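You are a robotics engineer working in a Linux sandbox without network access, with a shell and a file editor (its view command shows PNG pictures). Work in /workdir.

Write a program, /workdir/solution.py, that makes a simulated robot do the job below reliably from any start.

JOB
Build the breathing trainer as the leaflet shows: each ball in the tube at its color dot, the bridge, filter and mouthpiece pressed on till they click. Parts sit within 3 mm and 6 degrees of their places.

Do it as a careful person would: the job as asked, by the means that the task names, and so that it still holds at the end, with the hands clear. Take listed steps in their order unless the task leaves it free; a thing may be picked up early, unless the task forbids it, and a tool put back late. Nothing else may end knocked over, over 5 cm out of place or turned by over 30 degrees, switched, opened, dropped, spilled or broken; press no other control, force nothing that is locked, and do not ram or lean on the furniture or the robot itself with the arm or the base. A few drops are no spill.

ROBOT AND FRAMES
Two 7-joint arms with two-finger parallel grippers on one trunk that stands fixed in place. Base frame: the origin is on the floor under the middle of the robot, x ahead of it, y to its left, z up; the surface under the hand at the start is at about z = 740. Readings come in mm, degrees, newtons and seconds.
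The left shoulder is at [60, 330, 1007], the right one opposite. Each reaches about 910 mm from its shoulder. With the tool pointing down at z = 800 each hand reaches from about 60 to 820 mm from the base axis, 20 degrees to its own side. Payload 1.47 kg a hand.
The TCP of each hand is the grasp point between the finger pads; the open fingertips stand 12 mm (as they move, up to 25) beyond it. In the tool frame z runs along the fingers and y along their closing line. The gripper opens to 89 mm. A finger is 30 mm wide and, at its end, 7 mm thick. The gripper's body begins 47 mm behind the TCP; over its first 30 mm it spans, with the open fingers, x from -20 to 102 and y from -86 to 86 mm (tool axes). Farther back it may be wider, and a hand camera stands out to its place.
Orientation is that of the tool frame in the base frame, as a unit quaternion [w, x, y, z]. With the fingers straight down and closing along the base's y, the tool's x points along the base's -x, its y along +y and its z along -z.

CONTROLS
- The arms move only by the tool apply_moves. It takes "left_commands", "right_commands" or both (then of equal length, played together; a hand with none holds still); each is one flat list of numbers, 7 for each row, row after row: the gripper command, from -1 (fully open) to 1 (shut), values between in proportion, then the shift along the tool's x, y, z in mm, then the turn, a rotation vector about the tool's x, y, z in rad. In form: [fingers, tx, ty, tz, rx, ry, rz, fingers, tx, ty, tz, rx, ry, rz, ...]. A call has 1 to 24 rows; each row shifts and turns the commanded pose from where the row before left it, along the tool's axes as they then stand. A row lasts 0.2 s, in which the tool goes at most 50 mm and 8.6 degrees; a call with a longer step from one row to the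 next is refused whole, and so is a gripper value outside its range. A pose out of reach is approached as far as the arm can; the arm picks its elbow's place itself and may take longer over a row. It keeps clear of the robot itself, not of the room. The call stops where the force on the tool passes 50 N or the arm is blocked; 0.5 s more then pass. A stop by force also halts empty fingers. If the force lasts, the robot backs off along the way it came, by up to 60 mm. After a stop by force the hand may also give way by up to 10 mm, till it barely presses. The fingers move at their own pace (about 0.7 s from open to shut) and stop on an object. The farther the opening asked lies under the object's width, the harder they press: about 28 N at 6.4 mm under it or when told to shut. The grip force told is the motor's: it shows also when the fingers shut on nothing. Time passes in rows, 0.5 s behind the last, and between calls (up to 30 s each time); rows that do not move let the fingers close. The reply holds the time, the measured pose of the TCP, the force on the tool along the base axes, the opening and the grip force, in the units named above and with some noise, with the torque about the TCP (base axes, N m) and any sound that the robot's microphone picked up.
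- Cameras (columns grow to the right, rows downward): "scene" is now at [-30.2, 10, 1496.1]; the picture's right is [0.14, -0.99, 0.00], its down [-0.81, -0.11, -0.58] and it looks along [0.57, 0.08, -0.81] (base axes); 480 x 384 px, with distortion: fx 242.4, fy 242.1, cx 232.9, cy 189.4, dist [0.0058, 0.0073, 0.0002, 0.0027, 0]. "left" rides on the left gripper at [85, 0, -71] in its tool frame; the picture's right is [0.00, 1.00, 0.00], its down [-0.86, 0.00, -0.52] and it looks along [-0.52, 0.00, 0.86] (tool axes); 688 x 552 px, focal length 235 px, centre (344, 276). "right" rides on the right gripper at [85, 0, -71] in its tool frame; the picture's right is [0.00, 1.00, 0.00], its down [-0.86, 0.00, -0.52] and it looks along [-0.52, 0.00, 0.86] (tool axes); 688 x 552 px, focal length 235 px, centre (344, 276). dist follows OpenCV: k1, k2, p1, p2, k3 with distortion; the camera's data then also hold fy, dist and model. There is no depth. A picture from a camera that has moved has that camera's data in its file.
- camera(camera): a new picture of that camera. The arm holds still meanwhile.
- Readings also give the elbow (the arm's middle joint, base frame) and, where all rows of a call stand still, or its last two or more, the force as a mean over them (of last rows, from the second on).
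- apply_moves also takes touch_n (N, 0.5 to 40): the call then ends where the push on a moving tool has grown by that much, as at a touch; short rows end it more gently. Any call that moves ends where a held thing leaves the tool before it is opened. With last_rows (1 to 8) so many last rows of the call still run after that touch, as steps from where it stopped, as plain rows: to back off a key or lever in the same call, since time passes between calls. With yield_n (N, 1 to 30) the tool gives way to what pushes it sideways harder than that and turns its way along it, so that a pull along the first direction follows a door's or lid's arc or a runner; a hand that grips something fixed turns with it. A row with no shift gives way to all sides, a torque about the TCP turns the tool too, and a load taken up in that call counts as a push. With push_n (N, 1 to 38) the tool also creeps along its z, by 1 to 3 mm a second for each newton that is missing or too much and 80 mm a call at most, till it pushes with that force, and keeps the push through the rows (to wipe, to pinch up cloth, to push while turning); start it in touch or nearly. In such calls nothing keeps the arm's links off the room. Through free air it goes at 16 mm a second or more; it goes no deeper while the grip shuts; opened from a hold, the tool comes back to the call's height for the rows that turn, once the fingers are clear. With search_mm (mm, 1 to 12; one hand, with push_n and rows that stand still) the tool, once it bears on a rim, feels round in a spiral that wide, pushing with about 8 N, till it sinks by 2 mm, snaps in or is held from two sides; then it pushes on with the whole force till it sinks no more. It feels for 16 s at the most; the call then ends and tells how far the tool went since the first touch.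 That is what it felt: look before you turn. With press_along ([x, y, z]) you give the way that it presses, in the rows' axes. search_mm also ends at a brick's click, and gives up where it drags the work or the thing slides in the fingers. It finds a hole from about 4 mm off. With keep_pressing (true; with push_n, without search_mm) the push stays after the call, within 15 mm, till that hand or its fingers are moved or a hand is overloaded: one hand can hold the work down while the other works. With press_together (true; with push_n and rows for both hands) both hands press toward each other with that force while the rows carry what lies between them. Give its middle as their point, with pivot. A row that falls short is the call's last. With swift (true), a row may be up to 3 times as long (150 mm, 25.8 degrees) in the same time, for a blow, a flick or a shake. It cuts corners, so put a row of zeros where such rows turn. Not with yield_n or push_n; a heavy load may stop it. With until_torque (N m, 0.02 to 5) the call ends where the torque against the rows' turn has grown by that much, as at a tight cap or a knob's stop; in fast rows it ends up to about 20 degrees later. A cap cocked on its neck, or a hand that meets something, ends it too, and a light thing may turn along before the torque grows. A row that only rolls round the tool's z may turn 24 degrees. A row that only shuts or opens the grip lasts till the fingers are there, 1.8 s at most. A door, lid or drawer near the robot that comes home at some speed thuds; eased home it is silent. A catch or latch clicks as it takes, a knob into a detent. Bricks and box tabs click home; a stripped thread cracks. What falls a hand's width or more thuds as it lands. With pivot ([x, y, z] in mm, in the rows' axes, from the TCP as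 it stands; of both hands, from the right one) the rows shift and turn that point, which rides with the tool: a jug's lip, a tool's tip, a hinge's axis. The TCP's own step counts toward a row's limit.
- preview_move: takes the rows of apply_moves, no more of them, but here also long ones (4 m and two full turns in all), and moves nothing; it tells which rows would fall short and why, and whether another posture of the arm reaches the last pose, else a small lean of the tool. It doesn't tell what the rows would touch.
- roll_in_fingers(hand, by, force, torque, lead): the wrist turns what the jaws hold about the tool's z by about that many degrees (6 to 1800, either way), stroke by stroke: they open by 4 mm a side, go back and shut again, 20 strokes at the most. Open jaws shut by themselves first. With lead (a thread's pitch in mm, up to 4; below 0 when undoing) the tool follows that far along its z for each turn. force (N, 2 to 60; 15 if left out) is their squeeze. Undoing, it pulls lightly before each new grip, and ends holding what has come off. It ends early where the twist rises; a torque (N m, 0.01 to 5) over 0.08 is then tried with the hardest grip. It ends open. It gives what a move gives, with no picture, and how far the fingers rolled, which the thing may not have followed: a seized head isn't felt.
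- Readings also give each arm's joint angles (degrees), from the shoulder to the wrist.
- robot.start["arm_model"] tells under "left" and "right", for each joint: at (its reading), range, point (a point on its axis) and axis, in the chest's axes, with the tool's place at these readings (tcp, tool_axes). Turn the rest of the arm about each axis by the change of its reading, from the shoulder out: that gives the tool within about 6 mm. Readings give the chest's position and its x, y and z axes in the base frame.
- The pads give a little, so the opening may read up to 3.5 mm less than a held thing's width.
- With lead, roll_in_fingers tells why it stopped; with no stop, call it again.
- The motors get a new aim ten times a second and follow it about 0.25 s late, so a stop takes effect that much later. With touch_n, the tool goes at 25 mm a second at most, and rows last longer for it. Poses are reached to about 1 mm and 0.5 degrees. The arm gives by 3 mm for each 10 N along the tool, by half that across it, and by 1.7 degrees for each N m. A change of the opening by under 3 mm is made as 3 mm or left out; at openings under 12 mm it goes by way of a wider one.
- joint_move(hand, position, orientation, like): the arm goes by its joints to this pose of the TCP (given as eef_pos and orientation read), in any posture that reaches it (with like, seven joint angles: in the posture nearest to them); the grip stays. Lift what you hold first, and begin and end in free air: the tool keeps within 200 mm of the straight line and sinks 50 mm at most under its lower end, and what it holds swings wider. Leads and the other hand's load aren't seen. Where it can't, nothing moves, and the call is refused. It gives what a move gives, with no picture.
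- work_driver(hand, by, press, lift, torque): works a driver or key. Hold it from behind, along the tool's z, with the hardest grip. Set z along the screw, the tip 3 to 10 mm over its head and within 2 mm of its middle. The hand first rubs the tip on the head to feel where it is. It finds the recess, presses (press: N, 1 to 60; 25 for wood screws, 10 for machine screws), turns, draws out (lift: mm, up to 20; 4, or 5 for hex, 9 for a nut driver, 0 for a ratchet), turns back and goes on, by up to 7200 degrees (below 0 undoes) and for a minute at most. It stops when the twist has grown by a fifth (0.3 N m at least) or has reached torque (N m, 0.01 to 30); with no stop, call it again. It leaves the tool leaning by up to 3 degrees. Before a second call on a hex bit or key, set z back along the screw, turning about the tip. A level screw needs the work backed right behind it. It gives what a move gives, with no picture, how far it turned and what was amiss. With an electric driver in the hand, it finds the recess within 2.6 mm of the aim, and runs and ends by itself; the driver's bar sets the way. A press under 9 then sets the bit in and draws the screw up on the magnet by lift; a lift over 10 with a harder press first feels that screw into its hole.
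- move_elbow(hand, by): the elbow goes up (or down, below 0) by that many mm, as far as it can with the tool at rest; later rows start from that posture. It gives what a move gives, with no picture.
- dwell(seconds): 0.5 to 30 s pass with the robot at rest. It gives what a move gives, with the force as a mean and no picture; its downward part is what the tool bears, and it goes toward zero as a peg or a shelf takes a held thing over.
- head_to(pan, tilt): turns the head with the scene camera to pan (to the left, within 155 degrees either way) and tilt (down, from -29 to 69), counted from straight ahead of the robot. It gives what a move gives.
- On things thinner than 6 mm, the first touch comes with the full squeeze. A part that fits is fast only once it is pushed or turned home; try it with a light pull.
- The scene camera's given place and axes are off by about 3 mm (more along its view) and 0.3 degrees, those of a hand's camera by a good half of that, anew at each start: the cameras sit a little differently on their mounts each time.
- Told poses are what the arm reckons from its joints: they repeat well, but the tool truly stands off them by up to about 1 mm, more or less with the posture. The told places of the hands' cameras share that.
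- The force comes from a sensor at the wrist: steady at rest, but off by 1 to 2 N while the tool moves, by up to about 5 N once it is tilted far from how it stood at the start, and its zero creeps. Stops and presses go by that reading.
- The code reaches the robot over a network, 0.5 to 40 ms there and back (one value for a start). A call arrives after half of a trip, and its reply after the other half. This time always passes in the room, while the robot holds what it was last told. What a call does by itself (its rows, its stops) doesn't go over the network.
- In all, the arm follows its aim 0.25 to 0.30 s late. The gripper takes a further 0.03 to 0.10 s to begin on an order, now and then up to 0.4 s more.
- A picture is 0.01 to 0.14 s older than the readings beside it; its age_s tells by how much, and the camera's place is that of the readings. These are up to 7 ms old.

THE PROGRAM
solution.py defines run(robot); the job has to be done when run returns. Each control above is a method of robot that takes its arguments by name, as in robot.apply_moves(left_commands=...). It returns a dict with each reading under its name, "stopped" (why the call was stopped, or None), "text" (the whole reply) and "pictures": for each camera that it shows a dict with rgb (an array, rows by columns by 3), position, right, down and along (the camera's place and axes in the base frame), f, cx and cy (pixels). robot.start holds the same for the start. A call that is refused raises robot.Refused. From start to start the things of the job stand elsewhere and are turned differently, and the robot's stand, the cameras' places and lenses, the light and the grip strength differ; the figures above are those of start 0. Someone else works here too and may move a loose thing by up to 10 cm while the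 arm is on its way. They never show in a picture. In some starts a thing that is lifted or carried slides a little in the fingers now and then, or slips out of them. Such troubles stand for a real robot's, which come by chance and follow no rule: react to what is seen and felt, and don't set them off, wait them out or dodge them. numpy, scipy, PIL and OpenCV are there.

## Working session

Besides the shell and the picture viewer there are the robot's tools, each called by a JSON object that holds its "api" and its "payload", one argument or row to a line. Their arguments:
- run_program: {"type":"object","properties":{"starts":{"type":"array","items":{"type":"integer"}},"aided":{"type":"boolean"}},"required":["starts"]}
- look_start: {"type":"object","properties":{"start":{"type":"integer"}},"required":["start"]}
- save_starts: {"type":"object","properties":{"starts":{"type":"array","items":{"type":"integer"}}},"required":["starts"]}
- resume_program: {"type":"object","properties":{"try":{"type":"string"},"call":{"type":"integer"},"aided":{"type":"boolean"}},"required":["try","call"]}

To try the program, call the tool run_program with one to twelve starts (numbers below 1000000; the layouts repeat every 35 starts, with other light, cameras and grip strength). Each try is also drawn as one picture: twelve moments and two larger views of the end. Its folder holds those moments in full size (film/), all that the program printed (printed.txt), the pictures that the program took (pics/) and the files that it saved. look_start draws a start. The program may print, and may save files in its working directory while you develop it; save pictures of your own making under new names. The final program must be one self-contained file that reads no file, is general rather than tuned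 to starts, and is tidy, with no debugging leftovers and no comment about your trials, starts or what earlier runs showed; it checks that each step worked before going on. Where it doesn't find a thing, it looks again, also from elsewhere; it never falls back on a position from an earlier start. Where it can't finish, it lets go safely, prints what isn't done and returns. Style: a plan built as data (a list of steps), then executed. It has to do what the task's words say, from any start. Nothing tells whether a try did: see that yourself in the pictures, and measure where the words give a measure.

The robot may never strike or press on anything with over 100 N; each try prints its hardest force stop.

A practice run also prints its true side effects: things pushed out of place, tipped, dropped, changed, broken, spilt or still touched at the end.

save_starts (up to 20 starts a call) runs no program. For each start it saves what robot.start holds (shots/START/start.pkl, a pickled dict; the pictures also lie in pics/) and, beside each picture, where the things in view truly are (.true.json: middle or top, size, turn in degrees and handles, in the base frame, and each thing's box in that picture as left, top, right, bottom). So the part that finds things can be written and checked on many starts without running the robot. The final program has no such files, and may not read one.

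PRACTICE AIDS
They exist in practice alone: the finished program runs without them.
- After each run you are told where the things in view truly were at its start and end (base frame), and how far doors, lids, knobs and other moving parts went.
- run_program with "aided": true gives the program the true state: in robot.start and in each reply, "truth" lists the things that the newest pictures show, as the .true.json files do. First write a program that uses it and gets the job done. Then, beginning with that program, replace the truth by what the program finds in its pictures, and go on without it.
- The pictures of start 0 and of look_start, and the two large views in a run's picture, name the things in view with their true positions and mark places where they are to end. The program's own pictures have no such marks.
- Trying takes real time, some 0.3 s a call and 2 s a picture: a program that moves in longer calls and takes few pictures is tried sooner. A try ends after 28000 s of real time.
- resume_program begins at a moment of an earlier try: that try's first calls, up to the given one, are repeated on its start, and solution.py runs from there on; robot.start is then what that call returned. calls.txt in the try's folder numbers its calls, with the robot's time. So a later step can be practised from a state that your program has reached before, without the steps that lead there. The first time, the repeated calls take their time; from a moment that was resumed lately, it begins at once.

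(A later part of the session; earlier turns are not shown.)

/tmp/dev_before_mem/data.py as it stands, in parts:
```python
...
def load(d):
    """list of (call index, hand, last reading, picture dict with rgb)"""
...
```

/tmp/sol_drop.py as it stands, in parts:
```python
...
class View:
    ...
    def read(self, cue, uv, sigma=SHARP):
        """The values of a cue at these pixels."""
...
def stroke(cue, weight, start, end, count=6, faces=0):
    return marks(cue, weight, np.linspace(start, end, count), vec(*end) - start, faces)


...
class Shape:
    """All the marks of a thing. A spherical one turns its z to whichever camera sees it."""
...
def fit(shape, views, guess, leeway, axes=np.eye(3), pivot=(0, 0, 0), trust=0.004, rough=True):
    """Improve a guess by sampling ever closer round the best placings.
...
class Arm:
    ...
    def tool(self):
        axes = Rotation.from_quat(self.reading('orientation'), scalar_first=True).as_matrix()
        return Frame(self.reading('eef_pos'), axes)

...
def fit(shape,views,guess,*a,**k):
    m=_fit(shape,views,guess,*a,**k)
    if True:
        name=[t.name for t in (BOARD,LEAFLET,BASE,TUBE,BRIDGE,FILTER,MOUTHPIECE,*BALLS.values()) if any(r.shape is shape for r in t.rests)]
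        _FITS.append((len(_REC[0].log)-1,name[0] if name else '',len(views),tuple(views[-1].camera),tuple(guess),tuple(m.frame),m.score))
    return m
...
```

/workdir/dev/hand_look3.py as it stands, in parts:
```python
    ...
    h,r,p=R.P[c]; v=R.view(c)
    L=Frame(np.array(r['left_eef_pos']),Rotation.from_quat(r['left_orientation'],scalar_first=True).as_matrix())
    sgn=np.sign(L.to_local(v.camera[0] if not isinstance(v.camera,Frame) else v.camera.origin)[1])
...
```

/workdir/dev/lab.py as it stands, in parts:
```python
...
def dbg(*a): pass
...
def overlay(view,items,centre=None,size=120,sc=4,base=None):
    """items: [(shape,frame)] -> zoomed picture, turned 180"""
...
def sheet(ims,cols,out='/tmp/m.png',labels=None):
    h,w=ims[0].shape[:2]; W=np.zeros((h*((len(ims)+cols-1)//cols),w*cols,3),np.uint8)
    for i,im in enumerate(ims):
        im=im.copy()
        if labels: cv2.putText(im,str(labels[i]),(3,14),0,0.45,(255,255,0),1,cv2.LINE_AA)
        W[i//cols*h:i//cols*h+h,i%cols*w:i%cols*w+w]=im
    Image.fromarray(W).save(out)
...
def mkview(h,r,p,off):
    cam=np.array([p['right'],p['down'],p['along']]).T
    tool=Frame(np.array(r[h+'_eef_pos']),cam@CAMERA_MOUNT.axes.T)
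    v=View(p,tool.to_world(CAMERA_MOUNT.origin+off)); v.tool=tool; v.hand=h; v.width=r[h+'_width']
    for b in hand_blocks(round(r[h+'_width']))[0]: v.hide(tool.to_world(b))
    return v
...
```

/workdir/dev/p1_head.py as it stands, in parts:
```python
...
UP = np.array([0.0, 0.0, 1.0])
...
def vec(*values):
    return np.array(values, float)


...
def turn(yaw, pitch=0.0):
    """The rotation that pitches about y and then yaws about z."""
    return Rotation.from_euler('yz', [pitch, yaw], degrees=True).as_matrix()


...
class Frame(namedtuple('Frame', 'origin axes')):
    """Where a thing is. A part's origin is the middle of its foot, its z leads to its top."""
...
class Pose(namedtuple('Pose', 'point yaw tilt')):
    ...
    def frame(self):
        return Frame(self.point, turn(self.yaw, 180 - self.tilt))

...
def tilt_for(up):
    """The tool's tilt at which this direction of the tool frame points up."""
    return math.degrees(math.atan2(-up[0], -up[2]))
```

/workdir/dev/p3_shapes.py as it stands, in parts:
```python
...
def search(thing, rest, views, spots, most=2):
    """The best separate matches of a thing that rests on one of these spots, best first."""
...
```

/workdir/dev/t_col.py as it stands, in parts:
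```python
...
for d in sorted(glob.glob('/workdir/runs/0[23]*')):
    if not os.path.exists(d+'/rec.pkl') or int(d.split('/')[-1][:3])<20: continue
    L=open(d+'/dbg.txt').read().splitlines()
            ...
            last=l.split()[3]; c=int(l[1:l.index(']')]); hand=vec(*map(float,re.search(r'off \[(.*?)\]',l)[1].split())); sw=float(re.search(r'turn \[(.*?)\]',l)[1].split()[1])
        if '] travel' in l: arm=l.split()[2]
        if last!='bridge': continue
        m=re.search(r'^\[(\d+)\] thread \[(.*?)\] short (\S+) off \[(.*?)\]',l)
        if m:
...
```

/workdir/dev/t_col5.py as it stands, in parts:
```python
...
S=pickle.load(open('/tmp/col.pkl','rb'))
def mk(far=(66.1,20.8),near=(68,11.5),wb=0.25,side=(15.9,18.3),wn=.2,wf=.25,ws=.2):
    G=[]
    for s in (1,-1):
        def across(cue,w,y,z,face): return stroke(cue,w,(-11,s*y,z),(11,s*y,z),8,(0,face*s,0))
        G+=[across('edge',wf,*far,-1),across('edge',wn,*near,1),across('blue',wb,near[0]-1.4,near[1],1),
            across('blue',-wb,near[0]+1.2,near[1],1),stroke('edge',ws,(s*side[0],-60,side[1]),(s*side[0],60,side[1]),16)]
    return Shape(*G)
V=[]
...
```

```bash
cd /workdir && cat > dev/t_col6.py <<'E'
from t_col5 import *
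sh=mk()
ims=[];labs=[]
for i in (2,4,5,7,27,49):
    s,v=S[i],V[i]; g=Frame(*s[9][0][0]); T=turn(v.tool.yaw)
    m=max((fit(sh,[v],g,(a,.3,d,.4,w,0),T,(0,0,15)) for a,d,w in ((1.5,.3,1.2),(.6,5,3.6))),key=lambda m:m.score)
    ims.append(overlay(v,[(sh,m.frame)],size=330,sc=1.6)); labs.append(s[0][-3:])
sheet(ims,3,labels=labs)
E
dev/py dev/t_col6.py
```

```text
(no output)
```

View /tmp/m.png

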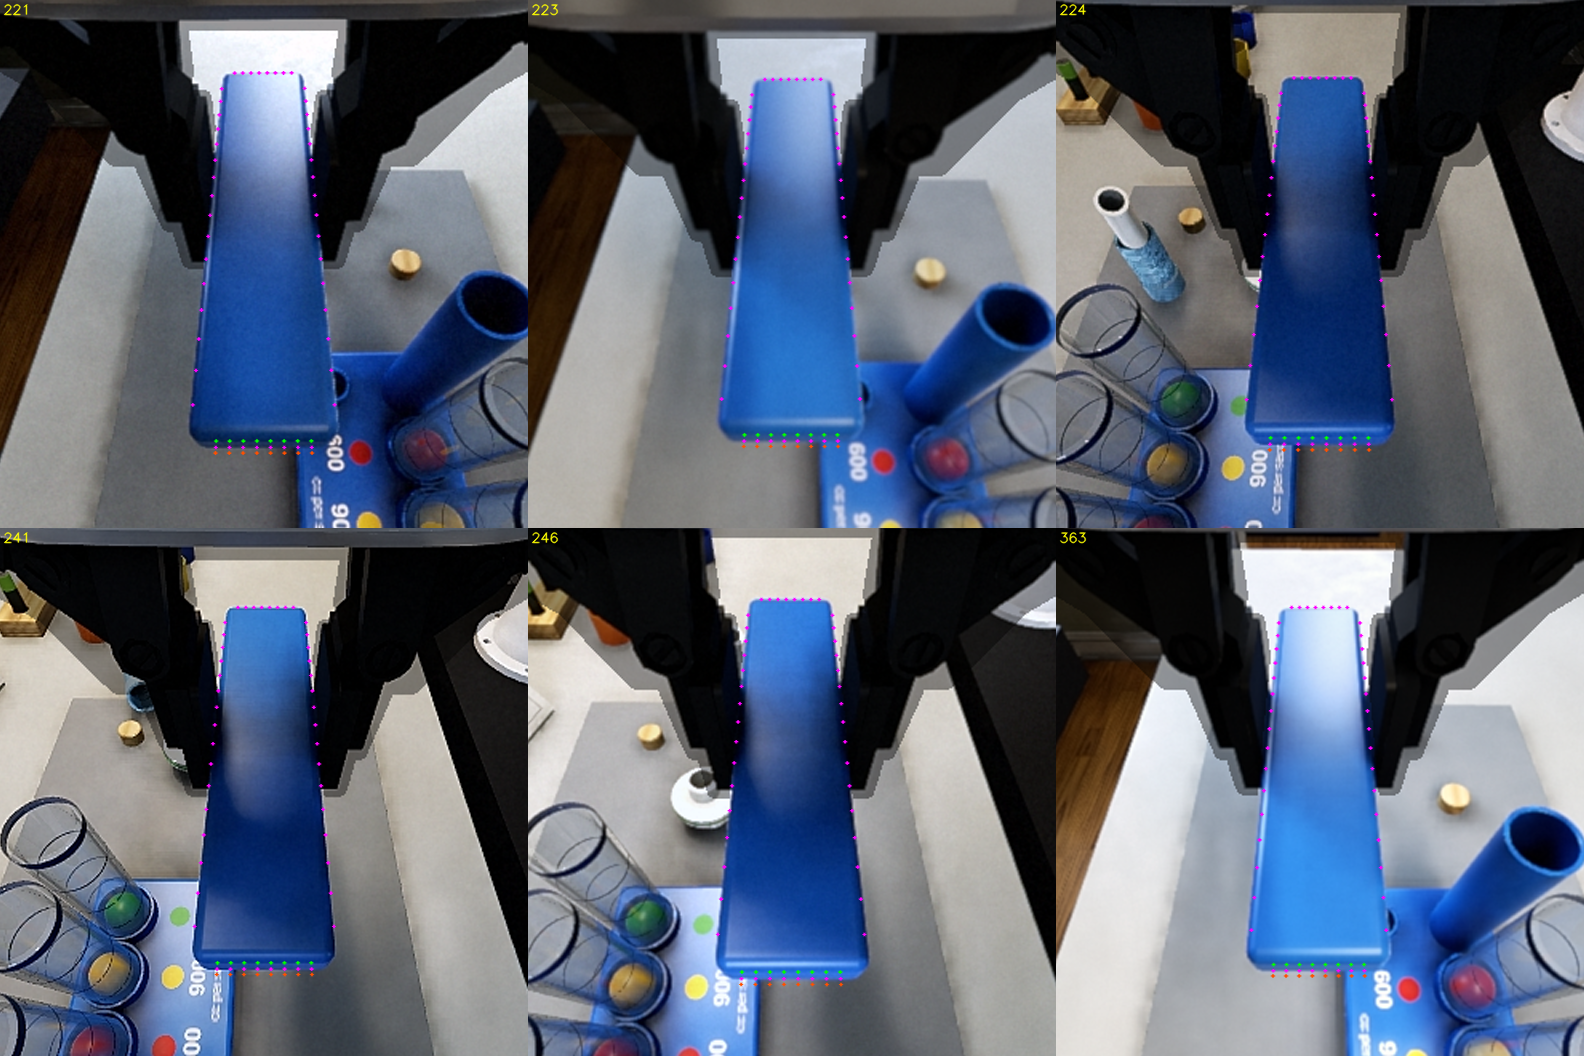

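```bash
cd /workdir && grep -h "in hand" runs/02[3-9]*/dbg.txt runs/03*/dbg.txt | python -c "
import sys,re,collections,numpy as np
D=collections.defaultdict(list)
for l in sys.stdin:
    m=re.search(r'in hand (\w+) foot off \[(.*?)\] turn \[(.*?)\] score (\S+) (\S+)',l)
    D[m[1]].append((float(m[4]),float(m[5]),*map(float,m[2].split()),float(m[3].split()[1]),'SLID' in l))
np.set_printoptions(suppress=True,precision=2,linewidth=200)
for k,v in D.items():
    v=np.array(v); d=v[:,1]-v[:,0]; print(k,len(v),'near',np.percentile(v[:,0],[0,10,50,90]),'diff',np.sort(d)[-14:])
    print(v[d>0.035])
"
```

```text
mouthpiece 161 near [0.1  0.26 0.38 0.44] diff [0.02 0.02 0.03 0.03 0.03 0.03 0.04 0.05 0.05 0.05 0.08 0.08 0.19 0.32]
[[  0.23   0.28   1.86   0.22   0.37  -1.53   0.  ]
 [  0.33   0.41   2.35   0.36 -12.24  -4.23   1.  ]
 [  0.42   0.46  -0.13   0.5    0.49  -0.14   0.  ]
 [  0.19   0.27   2.19  -0.42   3.26  -2.92   1.  ]
 [  0.1    0.42   2.25   0.81 -12.13  -4.29   1.  ]
 [  0.41   0.46   0.17  -0.27   0.53   0.16   0.  ]
 [  0.26   0.31   1.5    0.14  -0.06  -4.16   0.  ]
 [  0.13   0.32   1.85  -0.12  -7.75  -5.1    1.  ]]
tube 356 near [0.18 0.29 0.33 0.36] diff [0.02 0.02 0.02 0.02 0.02 0.03 0.03 0.03 0.03 0.03 0.03 0.03 0.04 0.04]
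[[ 0.3   0.34 -0.66 -0.06  0.28  0.62  0.  ]
 [ 0.22  0.26 -0.41 -0.06  0.18 -0.15  0.  ]]
bridge 52 near [0.24 0.28 0.34 0.4 ] diff [0.01 0.01 0.01 0.01 0.01 0.01 0.01 0.01 0.02 0.02 0.02 0.06 0.1  0.11]
[[ 0.35  0.41  0.53  0.05 -0.54  0.88  0.  ]
 [ 0.24  0.35  0.1  -0.02 -1.08 -1.81  1.  ]
 [ 0.26  0.36  0.05 -0.59 -3.88 -1.79  1.  ]]
filter 101 near [0.15 0.2  0.42 0.46] diff [0.02 0.02 0.02 0.02 0.02 0.03 0.03 0.03 0.03 0.03 0.03 0.03 0.04 0.06]
[[ 0.44  0.48 -0.24  0.19  0.45  0.54  0.  ]
 [ 0.15  0.21  0.2   0.17  0.15  0.58  0.  ]]
```

```bash
cd /workdir && cat > dev/t_col7.py <<'E'
from t_col5 import S,V
from lab import *
def mk(far=(66.1,21.1),near=(68.3,11.5),wb=0.2,side=(15.9,18.3),wn=.15,wf=.2,ws=.2,wsb=0.0):
    G=[]
    for s in (1,-1):
        def across(cue,w,y,z,face): return stroke(cue,w,(-11,s*y,z),(11,s*y,z),8,(0,face*s,0))
        def along(cue,w,x): return stroke(cue,w,(s*x,-60,side[1]),(s*x,60,side[1]),16)
        G+=[across('edge',wf,*far,-1),across('edge',wn,*near,1),across('blue',wb,near[0]-1.4,near[1],1),
            across('blue',-wb,near[0]+1.2,near[1],1),along('edge',ws,side[0])]
        if wsb: G+=[along('blue',wsb,side[0]-1.0),along('blue',-wsb,side[0]+1.0)]
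    return Shape(*G)
def gl(sh,v,g,rule):
    T=turn(v.tool.yaw)
    near,slid=(fit(sh,[v],g,(a,.3,d,.4,w,0),T,(0,0,15)) for a,d,w in ((1.5,.3,1.2),(.6,5,3.6)))
    return near,slid
def test(sh):
    X=[];Y={3:[],5:[],8:[]}
    for s,v in zip(S[:-1],V):
        g=Frame(*s[9][0][0]); T=turn(v.tool.yaw); (_,n,ns),(_,sl,ss)=s[9]; old=Frame(*(sl if ss>max(1.15*ns+.02,.25) else n))
        near,slid=gl(sh,v,g,0); m=near
        need=s[3]@T[:2,0]; o=(m.frame.origin-g.origin)@T
        X.append((need-(old.origin-m.frame.origin)@T[:,0],o[2],(Rotation.from_matrix(m.frame.axes@g.axes.T).as_rotvec(degrees=True)@T)[1],near.score,slid.score-near.score,abs(need)<0.7 and s[2]==1 and abs((old.origin-m.frame.origin)@T[:,0])<1.5))
        for dz in Y:
            a,b=gl(sh,v,Frame(m.frame.origin+dz*UP,g.axes),0)
            Y[dz].append((b.score-1.15*a.score-.02,b.score-a.score,*((b.frame.origin-m.frame.origin)@T)[::2]))
    X=np.array(X); k=X[:,-1]>0
    print('need',X[k,0].mean().round(2),X[k,0].std().round(2),'n',k.sum(),'mean',X[:,1:5].mean(0),'sd',X[:,1:5].std(0),'max diff',np.sort(X[:,4])[-3:])
    for dz,y in Y.items():
        y=np.array(y); print('  ',dz,'old rule',(y[:,0]>0).mean().round(2),'diff pct',np.percentile(y[:,1],[5,25,50]),'x err',np.percentile(abs(y[:,2]),[50,90]),'z err',np.percentile(abs(y[:,3]),[50,90]))
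if __name__=='__main__':
  for k in [{},dict(ws=.3),dict(ws=.3,wsb=.1),dict(ws=.25,wsb=.2),dict(ws=.4,wsb=.1,wf=.15)]:
    print(k); test(mk(**k))
E
time dev/py dev/t_col7.py
```

```text
{}
need -0.24 0.34 n 25 mean [ 0.06 -0.19  0.63 -0.  ] sd [0.19 0.43 0.05 0.03] max diff [0.01 0.02 0.06]
   3 old rule 0.0 diff pct [0.02 0.03 0.05] x err [0.1  0.37] z err [0.21 0.84]
   5 old rule 0.24 diff pct [0.04 0.06 0.08] x err [0.11 0.35] z err [0.2  0.66]
   8 old rule 0.96 diff pct [0.13 0.19 0.22] x err [0.13 0.41] z err [0.25 0.81]
{'ws': 0.3}
need -0.25 0.34 n 25 mean [ 0.08 -0.17  0.62 -0.01] sd [0.24 0.4  0.05 0.04] max diff [0.01 0.03 0.05]
   3 old rule 0.06 diff pct [0.02 0.04 0.06] x err [0.1  0.35] z err [0.21 0.71]
   5 old rule 0.49 diff pct [0.06 0.08 0.09] x err [0.1  0.32] z err [0.21 0.61]
   8 old rule 0.94 diff pct [0.1  0.17 0.22] x err [0.11 0.32] z err [0.22 0.62]
{'ws': 0.3, 'wsb': 0.1}
need -0.28 0.32 n 25 mean [ 0.16 -0.09  0.66 -0.01] sd [0.2  0.39 0.04 0.04] max diff [0.02 0.02 0.05]
   3 old rule 0.04 diff pct [0.02 0.04 0.05] x err [0.16 0.37] z err [0.32 0.75]
   5 old rule 0.29 diff pct [0.06 0.08 0.09] x err [0.16 0.37] z err [0.31 0.73]
   8 old rule 1.0 diff pct [0.16 0.19 0.24] x err [0.16 0.37] z err [0.32 0.77]
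{'ws': 0.25, 'wsb': 0.2}
need -0.3 0.32 n 25 mean [ 0.22 -0.04  0.7  -0.01] sd [0.18 0.39 0.04 0.04] max diff [0.02 0.02 0.05]
   3 old rule 0.0 diff pct [0.01 0.03 0.04] x err [0.21 0.44] z err [0.41 0.89]
   5 old rule 0.14 diff pct [0.04 0.06 0.08] x err [0.23 0.45] z err [0.45 0.94]
   8 old rule 1.0 diff pct [0.18 0.22 0.27] x err [0.25 0.45] z err [0.46 0.95]
{'ws': 0.4, 'wsb': 0.1, 'wf': 0.15}
need -0.27 0.33 n 25 mean [ 0.15 -0.07  0.65 -0.01] sd [0.22 0.38 0.03 0.04] max diff [0.02 0.02 0.06]
   3 old rule 0.1 diff pct [0.02 0.04 0.06] x err [0.13 0.36] z err [0.28 0.7 ]
   5 old rule 0.63 diff pct [0.07 0.1  0.12] x err [0.14 0.35] z err [0.29 0.72]
   8 old rule 1.0 diff pct [0.16 0.18 0.23] x err [0.15 0.39] z err [0.29 0.8 ]
real	1m8.337s
user	1m7.684s
sys	0m0.586s
```

```bash
cd /workdir && cat > /tmp/sl.py <<'E'
from lab import *
import re
for d in sorted(glob.glob('/workdir/runs/02[3-9]*')+glob.glob('/workdir/runs/03*')):
    if not os.path.exists(d+'/fits.pkl'): continue
    F=pickle.load(open(d+'/fits.pkl','rb'))
    for l in open(d+'/dbg.txt'):
        m=re.match(r'\[(\d+)\] in hand (\w+)',l)
        if m:
            f=[x for x in F if x[0]==int(m[1])][:2]
            if len(f)<2: continue
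            n,s=f; dz=s[5][0][2]-s[4][0][2]
            if s[6]-n[6]>0.02 and m[2]!='bridge': print(os.path.basename(d),m[1],m[2],round(n[6],2),round(s[6],2),'dz',round(dz,1),'SLID' in l)
E
cp /tmp/sl.py dev/t_sl.py; dev/py dev/t_sl.py
```

```text
023_start219 66 tube 0.3 0.32 dz 1.0 False
023_start219 97 tube 0.31 0.34 dz 1.3 False
023_start220 277 filter 0.44 0.47 dz 0.8 False
023_start222 41 mouthpiece 0.23 0.28 dz -4.4 False
023_start224 41 mouthpiece 0.42 0.44 dz 1.2 False
023_start224 131 tube 0.3 0.33 dz 1.2 False
023_start225 42 mouthpiece 0.45 0.48 dz 1.2 False
023_start241 370 filter 0.44 0.48 dz 0.7 False
023_start241 506 mouthpiece 0.35 0.37 dz 1.5 False
024_start227 41 mouthpiece 0.33 0.41 dz -12.2 True
024_start228 346 mouthpiece 0.38 0.4 dz 0.9 False
025_start238 103 tube 0.31 0.33 dz 1.2 False
025_start244 72 mouthpiece 0.42 0.45 dz 1.2 False
025_start244 371 filter 0.43 0.46 dz 0.7 False
026_start301 242 tube 0.29 0.32 dz 0.9 False
026_start305 42 mouthpiece 0.19 0.27 dz 3.3 True
026_start305 108 tube 0.32 0.34 dz 0.8 False
026_start305 144 tube 0.3 0.34 dz 1.2 False
026_start305 813 filter 0.18 0.21 dz 0.9 False
027_start250 49 mouthpiece 0.1 0.42 dz -12.1 True
027_start251 41 mouthpiece 0.41 0.46 dz 1.8 False
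028_start303 92 mouthpiece 0.44 0.46 dz 1.4 False
028_start304 300 tube 0.22 0.26 dz 2.2 False
028_start304 535 tube 0.3 0.33 dz 1.1 False
031_start320 41 mouthpiece 0.26 0.31 dz -10.7 False
031_start323 310 filter 0.15 0.21 dz 2.6 False
031_start323 314 filter 0.15 0.18 dz 2.0 False
031_start326 66 tube 0.34 0.36 dz 1.2 False
031_start326 97 tube 0.33 0.36 dz 1.1 False
031_start326 128 tube 0.3 0.33 dz 1.3 False
031_start344 301 filter 0.39 0.42 dz 0.8 False
031_start349 42 mouthpiece 0.13 0.32 dz -7.7 True
031_start349 152 tube 0.37 0.4 dz 1.4 False
031_start349 351 filter 0.43 0.46 dz 0.7 False
031_start349 422 mouthpiece 0.37 0.4 dz 1.3 False
031_start374 102 tube 0.29 0.31 dz 1.3 False
031_start374 388 mouthpiece 0.33 0.35 dz 1.2 False
033_start363 42 mouthpiece 0.22 0.25 dz -0.6 False
033_start363 337 filter 0.39 0.42 dz 1.0 False
```

```bash
cd /workdir && cat > dev/t_nudge.py <<'E'
import sys,glob,re,collections,os
D=collections.defaultdict(list)
pats=sys.argv[1:] or ['02[3-9]','03']
for d in sorted(sum((glob.glob(f'/workdir/runs/{p}*') for p in pats),[])):
    if not os.path.exists(d+'/dbg.txt'): continue
    last=None;n=0
    for l in open(d+'/dbg.txt'):
        if 'in hand' in l: last=l.split()[3]
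        if '] thread' in l: n+=1; nud=re.search(r'thread \[(.*?)\]',l)[1]
        if n and ('eased' in l or 'SETBACK' in l):
            D[last].append(n)
            if n>1 and last!='bridge' or 'SETBACK' in l: print(os.path.basename(d),last,n,nud,l.strip()[:70])
            n=0
for k,v in D.items(): print(k,sorted(collections.Counter(v).items()))
E
python dev/t_nudge.py
```

```text
023_start219 tube 2 0.  1.5 0.  [115] eased [-0.3 -1.6 -0.4]
023_start219 filter 5 -1.5  0.   0.  [327] eased [2.  1.4 0. ]
023_start224 tube 3 -1.3   0.75  0.   [150] eased [ 0.3  0.5 -0.1]
023_start225 tube 2 0.  1.5 0.  [85] eased [ 0.2 -0.2 -0.2]
023_start225 tube 4 -1.3  -0.75  0.   [128] eased [ 1.7 -0.2 -0.2]
024_start226 filter 3 0.75 1.3  0.   [306] eased [2.4 0.1 0.6]
024_start227 bridge 15 2.12 2.12 0.   [346] SETBACK the bridge does not go in
024_start229 tube 2 0.  1.5 0.  [54] eased [-0.6 -0.4  0.2]
024_start231 filter 5 -1.5  0.   0.  [329] eased [ 1.8 -1.1  3.3]
024_start232 mouthpiece 2  0.  -1.5  0.  [344] eased [-0.8  1.8  0.7]
025_start236 filter 5 -1.5  0.   0.  [312] eased [ 1.5 -0.4  0.7]
025_start240 filter 4 -0.75  1.3   0.   [313] eased [ 0.5 -0.2  0.9]
025_start242 filter 5 -1.5  0.   0.  [307] eased [0.4 2.4 1. ]
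025_start244 filter 2 1.5 0.  0.  [324] SETBACK the filter does not go in
025_start264 filter 6 -0.75 -1.3   0.   [299] eased [1.3 0.  0.8]
026_start300 filter 5 -1.5  0.   0.  [926] eased [0.  0.4 1. ]
026_start302 tube 1 0. 0. 0. [157] SETBACK the tube does not go in
027_start247 tube 2 0.  1.5 0.  [79] eased [-0.2  0.2  0.1]
027_start247 mouthpiece 2  0.  -1.5  0.  [358] eased [-0.6  0.8  0.1]
027_start249 tube 3 -1.3   0.75  0.   [83] eased [-0.1  0.   0.1]
027_start249 filter 5 -1.5  0.   0.  [331] eased [1.7 1.3 0.2]
028_start304 tube 2 0.  1.5 0.  [444] SETBACK the tube does not go in
029_start342 tube 2 0.  1.5 0.  [168] eased [-1.5 -0.6  0.3]
029_start342 filter 3 0.75 1.3  0.   [338] eased [0.2 0.4 0.8]
031_start320 filter 5 -1.5  0.   0.  [312] eased [-0.4  2.4  0.8]
031_start332 filter 2 1.5 0.  0.  [305] eased [ 0.3 -0.1  0.6]
031_start344 filter 5 -1.5  0.   0.  [344] eased [ 1.8  1.  -0.3]
031_start349 tube 2 0.  1.5 0.  [147] SETBACK the tube does not go in
031_start349 filter 6 -0.75 -1.3   0.   [401] eased [-0.3 -0.5  0.8]
031_start377 tube 2 0.  1.5 0.  [266] SETBACK the tube does not go in
033_start363 bridge 1 0. 0. 0. [252] SETBACK the bridge does not go in
tube [(1, 154), (2, 8), (3, 2), (4, 1)]
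bridge [(1, 44), (2, 6), (7, 1), (15, 1)]
filter [(1, 35), (2, 2), (3, 2), (4, 1), (5, 8), (6, 2)]
mouthpiece [(1, 47), (2, 2)]
```

```bash
cd /workdir && cat > dev/t_need.py <<'E'
from lab import *
import re,collections
S=collections.defaultdict(list)
pats=sys.argv[1:] or ['02[3-9]','03']
for d in sorted(sum((glob.glob(f'/workdir/runs/{p}*') for p in pats),[])):
    if not os.path.exists(d+'/rec.pkl'): continue
    L=open(d+'/dbg.txt').read().splitlines(); log=pickle.load(open(d+'/rec.pkl','rb'))
    last='';aim=None
    for i,l in enumerate(L):
        if 'in hand' in l:
            last=l.split()[3]; c=int(l[1:l.index(']')]); hand=vec(*map(float,re.search(r'off \[(.*?)\]',l)[1].split())); sw=float(re.search(r'turn \[(.*?)\]',l)[1].split()[1]); sc=float(re.search(r'score (\S+)',l)[1])
        if '] travel' in l: arm=l.split()[2]
        m=re.search(r'^\[(\d+)\] thread \[(.*?)\] short (\S+) off \[(.*?)\]',l)
        if m:
            if aim is None: aim=np.array(log[int(m[1])][2][arm+'_eef_pos'][:2])-list(map(float,m[4].split())); n=0; first=(float(m[3]),*map(float,m[4].split()))
            n+=1
        if aim is not None and 'SETBACK' in l: aim=None
        if aim is not None and 'eased' in l:
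            r=log[int(l[1:l.index(']')])][2]; off=np.array(r[arm+'_eef_pos'][:2])-aim; aim=None
            ax=Rotation.from_quat(r[arm+'_orientation'],scalar_first=True).as_matrix(); fr=Frame(np.zeros(3),ax); T=turn(fr.yaw)[:2,:2]
            S[last].append((os.path.basename(d),arm,c,n,*(off@T),*hand,sw,sc,first[0],tilt_for(ax[2])))
for k,v in S.items():
    for arm in ('left','right'):
        X=np.array([x[3:] for x in v if x[1]==arm])
        if len(X): print(k,arm,len(X),'n needx needy handxyz swing score short tilt',X.mean(0),'sd',X.std(0))
pickle.dump(dict(S),open('/tmp/need.pkl','wb'))
if len(sys.argv)==1:
  for x in S['filter']: print(x[0][-3:],x[1][0],np.array(x[3:]))
E
dev/py dev/t_need.py
```

```text
tube left 154 n needx needy handxyz swing score short tilt [ 1.08 -0.12  0.03 -0.11 -0.04 -0.03  0.05  0.32  3.16 -0.08] sd [0.37 0.47 0.38 0.14 0.22 0.09 0.08 0.02 4.36 0.32]
tube right 6 n needx needy handxyz swing score short tilt [ 1.   -0.02  0.29 -0.07  0.05  0.09 -0.01  0.34  3.8  -0.35] sd [0.   0.39 0.43 0.08 0.11 0.11 0.04 0.02 4.41 0.38]
bridge left 31 n needx needy handxyz swing score short tilt [ 1.35  1.28 -0.66  0.95 -0.09 -0.24 -0.7   0.32  3.76 -0.72] sd [1.09 1.17 0.47 1.16 0.12 0.68 0.65 0.03 2.4  0.62]
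bridge right 19 n needx needy handxyz swing score short tilt [ 1.05  0.25  0.25  0.39 -0.01 -0.13 -1.08  0.38  2.33 -1.15] sd [0.22 0.77 0.5  1.1  0.08 0.28 0.79 0.04 1.46 0.71]
filter right 49 n needx needy handxyz swing score short tilt [ 2.02 -0.42  0.38 -0.3  -0.02  0.02  0.25  0.38  8.4  21.09] sd [1.72 0.7  0.45 0.31 0.07 0.11 0.31 0.08 4.72 4.67]
mouthpiece left 1 n needx needy handxyz swing score short tilt [ 1.   -1.54 -0.31  0.23 -0.18  0.34 -0.32  0.31  9.37  0.24] sd [0. 0. 0. 0. 0. 0. 0. 0. 0. 0.]
mouthpiece right 48 n needx needy handxyz swing score short tilt [ 1.04 -0.99  0.12 -0.05 -0.01  0.08 -0.01  0.38  9.73 -0.03] sd [0.2  0.91 0.59 0.14 0.14 0.08 0.13 0.04 0.82 0.35]
219 r [ 5.   -0.85  0.51 -0.22  0.03  0.04  0.05  0.43 12.2  23.19]
220 r [ 1.   -0.72  0.11 -0.46  0.06  0.15  0.14  0.43 11.16 23.07]
221 r [ 1.   -0.84  0.61 -0.28  0.02 -0.05  0.43  0.2   1.49  9.87]
222 r [ 1.   -0.81  0.36 -0.21 -0.17 -0.08  0.4   0.42  1.6  22.6 ]
223 r [ 1.    0.29  0.61 -0.08  0.04 -0.08  0.33  0.44  1.59 22.96]
224 r [ 1.   -0.38  0.48  0.1  -0.06 -0.09  0.08  0.4  11.37 22.37]
225 r [ 1.   -0.06  0.7  -0.16 -0.09  0.02  0.05  0.35  1.9  22.96]
241 r [ 1.   -2.    0.15 -0.66  0.08  0.17  0.25  0.45 12.48 22.96]
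226 r [ 3.   -0.85  0.43 -0.57 -0.05 -0.07  0.78  0.45 13.07 23.76]
227 r [ 1.    0.57 -0.57  0.2   0.01 -0.06 -0.05  0.4   1.58 22.86]
228 r [ 1.   -0.31 -0.08 -0.37 -0.01  0.06  0.12  0.42  2.19 22.96]
230 r [ 1.    0.08  0.33 -0.55  0.03  0.02  0.52  0.45  1.6  23.43]
231 r [ 5.   -1.29  0.45 -0.18 -0.1  -0.02  0.28  0.45 11.   23.07]
232 r [ 1.    0.54  0.41  0.02  0.05 -0.1   0.31  0.4   1.47 23.18]
233 r [ 1.    0.15  0.84 -0.01 -0.02 -0.12  0.36  0.42  1.67 23.32]
235 r [ 1.   -0.54  0.85  0.01 -0.02 -0.12  0.24  0.4  10.66 22.37]
236 r [ 5.   -1.1   0.04 -0.08 -0.07 -0.04  0.15  0.42 10.95 23.07]
238 r [ 1.   -0.93  0.41 -0.02  0.   -0.04  0.21  0.43 12.47 22.73]
240 r [ 4.   -0.34  1.14 -0.76  0.08  0.12  0.51  0.4  11.15 23.18]
242 r [ 5.   -1.6  -0.07 -0.76  0.07  0.1   0.38  0.39 13.07 22.84]
243 r [ 1.   -0.64  0.37  0.05  0.12 -0.11  0.14  0.43 10.99 22.84]
244 r [ 1.   -0.38  0.92 -0.79  0.07  0.09  0.57  0.42 11.69 22.96]
264 r [ 6.   -0.52 -0.66  0.03 -0.06 -0.04  0.01  0.37 10.89 22.6 ]
300 r [ 5.   -0.74 -0.09 -0.32  0.01 -0.08  0.6   0.42 11.27 23.77]
305 r [ 1.   -0.28  1.16  0.35 -0.03  0.17 -0.96  0.17  1.77  8.72]
245 r [ 1.    0.09  0.45 -0.04  0.09 -0.03  0.13  0.4   1.16 22.6 ]
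246 r [ 1.    0.51 -0.01 -0.79 -0.03  0.14  0.5   0.4   1.96 22.96]
247 r [ 1.   -0.57  0.31 -0.7  -0.06  0.03  0.49  0.41 12.63 22.6 ]
248 r [ 1.    0.13  0.27 -0.11  0.05 -0.08  0.3   0.43  1.76 22.96]
249 r [ 5.   -1.56  0.73 -0.08 -0.06 -0.05  0.22  0.4  12.07 23.54]
250 r [ 1.    0.51  1.04 -0.05  0.01 -0.04  0.1   0.4  11.   22.96]
251 r [ 1.   -0.63  0.65 -0.5  -0.06 -0.07  0.6   0.41 12.16 22.49]
252 r [ 1.   -0.06  0.33  0.07  0.03 -0.03  0.03  0.41 10.73 22.96]
253 r [ 1.   -0.41  0.21 -0.23 -0.1   0.04 -0.07  0.21 11.07  9.64]
274 r [ 1.    0.17  0.77 -0.11 -0.1   0.19 -0.48  0.18  1.76 10.21]
339 r [ 1.   -0.09  1.22 -0.73 -0.07  0.18  0.49  0.18 11.06 10.33]
342 r [ 3.    0.16  1.11 -0.69 -0.13  0.11  0.39  0.44 11.37 23.18]
346 r [ 1.   -0.1   0.2  -0.45 -0.03  0.05  0.31  0.44 11.48 22.6 ]
320 r [ 5.   -1.76 -0.03 -0.26 -0.04  0.05  0.05  0.42 12.06 23.43]
323 r [ 1.    0.79  0.78  0.1   0.02  0.06 -0.23  0.15 10.33 10.33]
326 r [ 1.    0.77  0.91 -0.14 -0.02 -0.15  0.54  0.43  1.07 23.9 ]
332 r [ 2.    0.78 -0.34 -0.38 -0.1   0.1   0.12  0.36 11.47 22.48]
336 r [ 1.   -0.89  0.05 -0.44 -0.07  0.1   0.14  0.45 12.04 22.6 ]
344 r [ 5.   -1.26 -0.04 -0.59 -0.16  0.17  0.25  0.41 11.7  22.85]
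349 r [ 6.   -1.97 -0.37 -0.6   0.01  0.14  0.37  0.46 12.24 23.07]
356 r [ 1.   -0.68  0.16 -0.75  0.   -0.08  0.85  0.4  12.83 23.32]
374 r [ 1.   -0.41  0.71 -0.39 -0.12  0.33  0.02  0.28  2.33  8.83]
377 r [ 1.   -0.05  0.36 -0.17  0.13 -0.08  0.33  0.41 11.58 22.96]
363 r [ 1.   -0.69 -0.2  -0.94  0.07  0.12  0.69  0.41 12.54 23.07]
```

```bash
cd /workdir && for d in runs/01[6-9]* runs/02[0-57-9]* runs/03*; do [ -s $d/printed.txt ] && { echo -n "$(basename $d): "; tr '\n' '|' < $d/printed.txt | cut -c1-330; echo; }; done | grep -v "^028"
```

```text
016_start109: mouthpiece on the filter: the mouthpiece has slipped out|mouthpiece on the filter: the right arm stopped: stopped in row 13 (right hand): the held thing left the tool; the commanded pose is now the measured one|

016_start129: mouthpiece on the filter: the mouthpiece is not where it was|mouthpiece on the filter: the mouthpiece does not go in|mouthpiece on the filter: the mouthpiece does not go in|mouthpiece on the filter: the mouthpiece does not go in|mouthpiece on the filter: the mouthpiece does not go in|mouthpiece on the filter: the mouthpiece does

016_start134: tube at the green dot: the left arm fell short|tube at the green dot: the left arm fell short|tube at the green dot: the left arm fell short|tube at the green dot: the left arm fell short|tube at the green dot: the left arm fell short|tube at the green dot: the left arm fell short|not done: tube at the green dot|not done: red ba

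018_start164: standing parts up: the mouthpiece is not where it was|red ball in its tube: the red ball is not where it was|

018_start169: yellow ball in its tube: the yellow ball does not show in the fingers|filter on the port: the right arm fell short|filter on the port: the filter does not show in the fingers|filter on the port: the right arm fell short|filter on the port: the filter does not show in the fingers|

019_start215: standing parts up: the mouthpiece does not show in the fingers|

019_start216: green ball in its tube: something is in the way: stopped in row 9 (right hand): the force on the tool changed by as much as was asked; the commanded pose now lies on the row's line, as far along as the tool got|green ball in its tube: something is in the way: stopped in row 9 (right hand): the force on the tool changed by as muc

019_start218: bridge on the tubes: the bridge is not where it was|

019_start237: filter on the port: the filter is not where it was|

020_start218: mouthpiece on the filter: something is in the way of the right hand|

023_start221: filter on the port: the filter is not where it was|

023_start222: bridge on the tubes: the bridge is not where it was|

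023_start225: bridge on the tubes: the left arm stopped in row 6 (left hand): the held thing left the tool; the commanded pose is now the measured one|

023_start241: standing parts up: the right arm stopped in row 14 (right hand): the held thing left the tool; the commanded pose is now the measured one|mouthpiece on the filter: the mouthpiece is not where it was|mouthpiece on the filter: the right arm stopped in row 5 (right hand): the held thing left the tool; the commanded pose is now the 

024_start227: bridge on the tubes: the bridge does not go in|

024_start228: filter on the port: the filter is not where it was|

024_start229: yellow ball in its tube: the yellow ball is not where it was|yellow ball in its tube: the yellow ball is not to be seen|yellow ball in its tube: the yellow ball is not to be seen|yellow ball in its tube: the yellow ball is not to be seen|yellow ball in its tube: the yellow ball is not to be seen|yellow ball in its tube: the yell

025_start235: tube at the red dot: the right arm fell short|

025_start238: bridge on the tubes: the bridge is not where it was|

025_start244: filter on the port: the filter does not go in|

027_start251: filter on the port: something is in the way of the right hand|

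027_start252: tube at the yellow dot: the left arm stopped in row 4 (left hand): the held thing left the tool; the commanded pose is now the measured one|





029_start339: bridge on the tubes: the bridge is not where it was|filter on the port: something is in the way of the right hand|

031_start326: bridge on the tubes: the bridge is not where it was|

031_start349: tube at the green dot: the tube does not go in|

031_start377: tube at the yellow dot: the left arm stopped in row 8 (left hand): the held thing left the tool; the commanded pose is now the measured one|tube at the green dot: something is in the way of the left hand|tube at the green dot: the tube does not go in|

032_start351: standing parts up: the mouthpiece is not where it was|

032_start353: filter on the port: the filter is not where it was|

032_start363: bridge on the tubes: the bridge is not where it was|bridge on the tubes: the bridge does not go in|bridge on the tubes: the bridge does not go in|

033_start363: bridge on the tubes: the bridge does not go in|
```

```bash
cd /workdir && cat dev/drop.py; for d in runs/026* runs/028*; do echo -n "$(basename $d): "; tr '\n' '|' < $d/printed.txt | sed 's/stopped in row [0-9]* ([a-z ]*): //g; s/; the commanded pose is now the measured one//g' | cut -c1-700; echo; done
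```

```text
# experiment: drop parts on purpose
_DROP=dict(kinds=KINDS, times=TIMES)
_jinit=Job.__init__
def _ji(s,robot):
    _jinit(s,robot); _DROP['job']=s; _DROP['rng']=np.random.default_rng(int(abs(robot.start['left_eef_pos'][0]*10)+robot.start['pictures']['scene']['rgb'].sum())%100000); _DROP['count']=Counter(); _DROP['left']=None
Job.__init__=_ji
_lu=Job.line_up
def _l(s,step):
    D=_DROP
    if step.thing.name.split()[-1] in D['kinds'] and D['count'][step.name]<D['times']:
        D['count'][step.name]+=1; D['left']=int(D['rng'].integers(2,22))
    try: return _lu(s,step)
    finally: D['left']=None
Job.line_up=_l
_play=Arm.play
def _pl(arm,path,shift,**o):
    D=_DROP
    if D['left'] is None: return _play(arm,path,shift,**o)
    rows=arm.rows(path,shift,arm.ROW_TURN)
    if len(rows)<=D['left']:
        D['left']-=len(rows); return _play(arm,path,shift,**o)
    n=D['left']; D['left']=None; rows=rows[:min(n+3,24)]
    for _,r in rows[n:]: r[0]=1-2*min(arm.width+16,FULL_OPENING)/FULL_OPENING
    arm.call(arm.robot.apply_moves,**arm.commands(rows)); arm.aim,arm.asked=rows[-1][0],rows[-1][0].frame
    arm.opening=min(arm.width+16,FULL_OPENING); arm.set_fingers(arm.opening)
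    dbg('DROP',D['job'].load.thing.name,'row',n,rows[min(n,len(rows)-1)][0].point-D['job'].scene.base.origin)
    arm.set_fingers(0)
    return 'dropped it on purpose'
Arm.play=_pl
def _r(s):
    s.persist('finding the kit', s.prepare); s.persist('standing parts up', s.steady_parts, 3)
    for step in s.scene.plan:
        if not s.persist(step.name, partial(s.carry_out, step), 2+_DROP['times']):
            print('not done:',step.name); dbg('FAILED',step.name); s.scene.done.append(step)
    s.park()
Job.run=_r
026_start300: tube at the red dot: the left arm dropped it on purpose|tube at the yellow dot: the left arm dropped it on purpose|tube at the green dot: the tube is not to be seen|tube at the green dot: the tube is not to be seen|tube at the green dot: the tube is not to be seen|not done: tube at the green dot|red ball in its tube: the right arm dropped it on purpose|yellow ball in its tube: the left arm dropped it on purpose|yellow ball in its tube: the yellow ball is not to be seen|yellow ball in its tube: the yellow ball is not to be seen|not done: yellow ball in its tube|bridge on the tubes: the left arm dropped it on purpose|bridge on the tubes: the bridge is not to be seen|bridge on the tubes: the br

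026_start301: tube at the red dot: something is in the way of the left hand|tube at the yellow dot: the left arm dropped it on purpose|tube at the green dot: the tube is not to be seen|tube at the green dot: the tube is not to be seen|tube at the green dot: the tube is not to be seen|not done: tube at the green dot|red ball in its tube: the right arm dropped it on purpose|yellow ball in its tube: the left arm dropped it on purpose|yellow ball in its tube: no way to take the yellow ball|yellow ball in its tube: no way to take the yellow ball|not done: yellow ball in its tube|green ball in its tube: something is in the way of the right hand|green ball in its tube: the green ball is not to be seen|green ball

026_start302: tube at the red dot: the left arm dropped it on purpose|tube at the red dot: the tube does not go in|

026_start303: tube at the red dot: the left arm dropped it on purpose|tube at the yellow dot: something is in the way of the left hand|tube at the green dot: the tube is not to be seen|tube at the green dot: the tube is not to be seen|tube at the green dot: the right arm dropped it on purpose|not done: tube at the green dot|red ball in its tube: the right arm dropped it on purpose|red ball in its tube: the red ball is not to be seen|red ball in its tube: the red ball is not to be seen|not done: red ball in its tube|yellow ball in its tube: the left arm dropped it on purpose|yellow ball in its tube: the yellow ball is not to be seen|yellow ball in its tube: the yellow ball is not to be seen|not done: yello

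026_start304: tube at the red dot: the right arm dropped it on purpose|tube at the yellow dot: the left arm dropped it on purpose|

026_start305: tube at the red dot: something is in the way of the left hand|tube at the yellow dot: something is in the way of the left hand|tube at the yellow dot: the tube is not to be seen|tube at the yellow dot: the tube is not to be seen|not done: tube at the yellow dot|tube at the green dot: the left arm the held thing left the tool|tube at the green dot: the tube is not to be seen|tube at the green dot: the tube is not to be seen|not done: tube at the green dot|red ball in its tube: the right arm dropped it on purpose|yellow ball in its tube: the left arm dropped it on purpose|yellow ball in its tube: the yellow ball is not to be seen|yellow ball in its tube: the yellow ball is not to be seen|not d

028_start301: tube at the red dot: the left arm dropped it on purpose|tube at the yellow dot: the left arm dropped it on purpose|tube at the green dot: the tube is not where it was|tube at the green dot: the tube is not where it was|tube at the green dot: the tube is not where it was|not done: tube at the green dot|red ball in its tube: the right arm dropped it on purpose|yellow ball in its tube: the left arm dropped it on purpose|

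028_start302: tube at the red dot: the left arm dropped it on purpose|tube at the yellow dot: the left arm dropped it on purpose|tube at the green dot: the tube is not in its place|tube at the green dot: the tube is not where it was|tube at the green dot: the tube is not where it was|not done: tube at the green dot|red ball in its tube: the right arm dropped it on purpose|yellow ball in its tube: the left arm dropped it on purpose|

028_start303: tube at the red dot: the left arm dropped it on purpose|tube at the yellow dot: the left arm dropped it on purpose|tube at the green dot: no way to take the tube|tube at the green dot: no way to take the tube|tube at the green dot: no way to take the tube|not done: tube at the green dot|red ball in its tube: the right arm dropped it on purpose|red ball in its tube: the red ball is not in its place|red ball in its tube: the red ball is not in its place|not done: red ball in its tube|yellow ball in its tube: the left arm dropped it on purpose|yellow ball in its tube: no way to take the yellow ball|yellow ball in its tube: no way to take the yellow ball|not done: yellow ball in its tube|

028_start304: tube at the red dot: something is in the way of the left hand|tube at the yellow dot: the left arm dropped it on purpose|tube at the green dot: the right arm dropped it on purpose|tube at the green dot: the tube does not go in|red ball in its tube: the right arm dropped it on purpose|yellow ball in its tube: the left arm dropped it on purpose|green ball in its tube: the green ball is not in its place|green ball in its tube: the green ball is not in its place|green ball in its tube: the green ball is not in its place|not done: green ball in its tube|
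```

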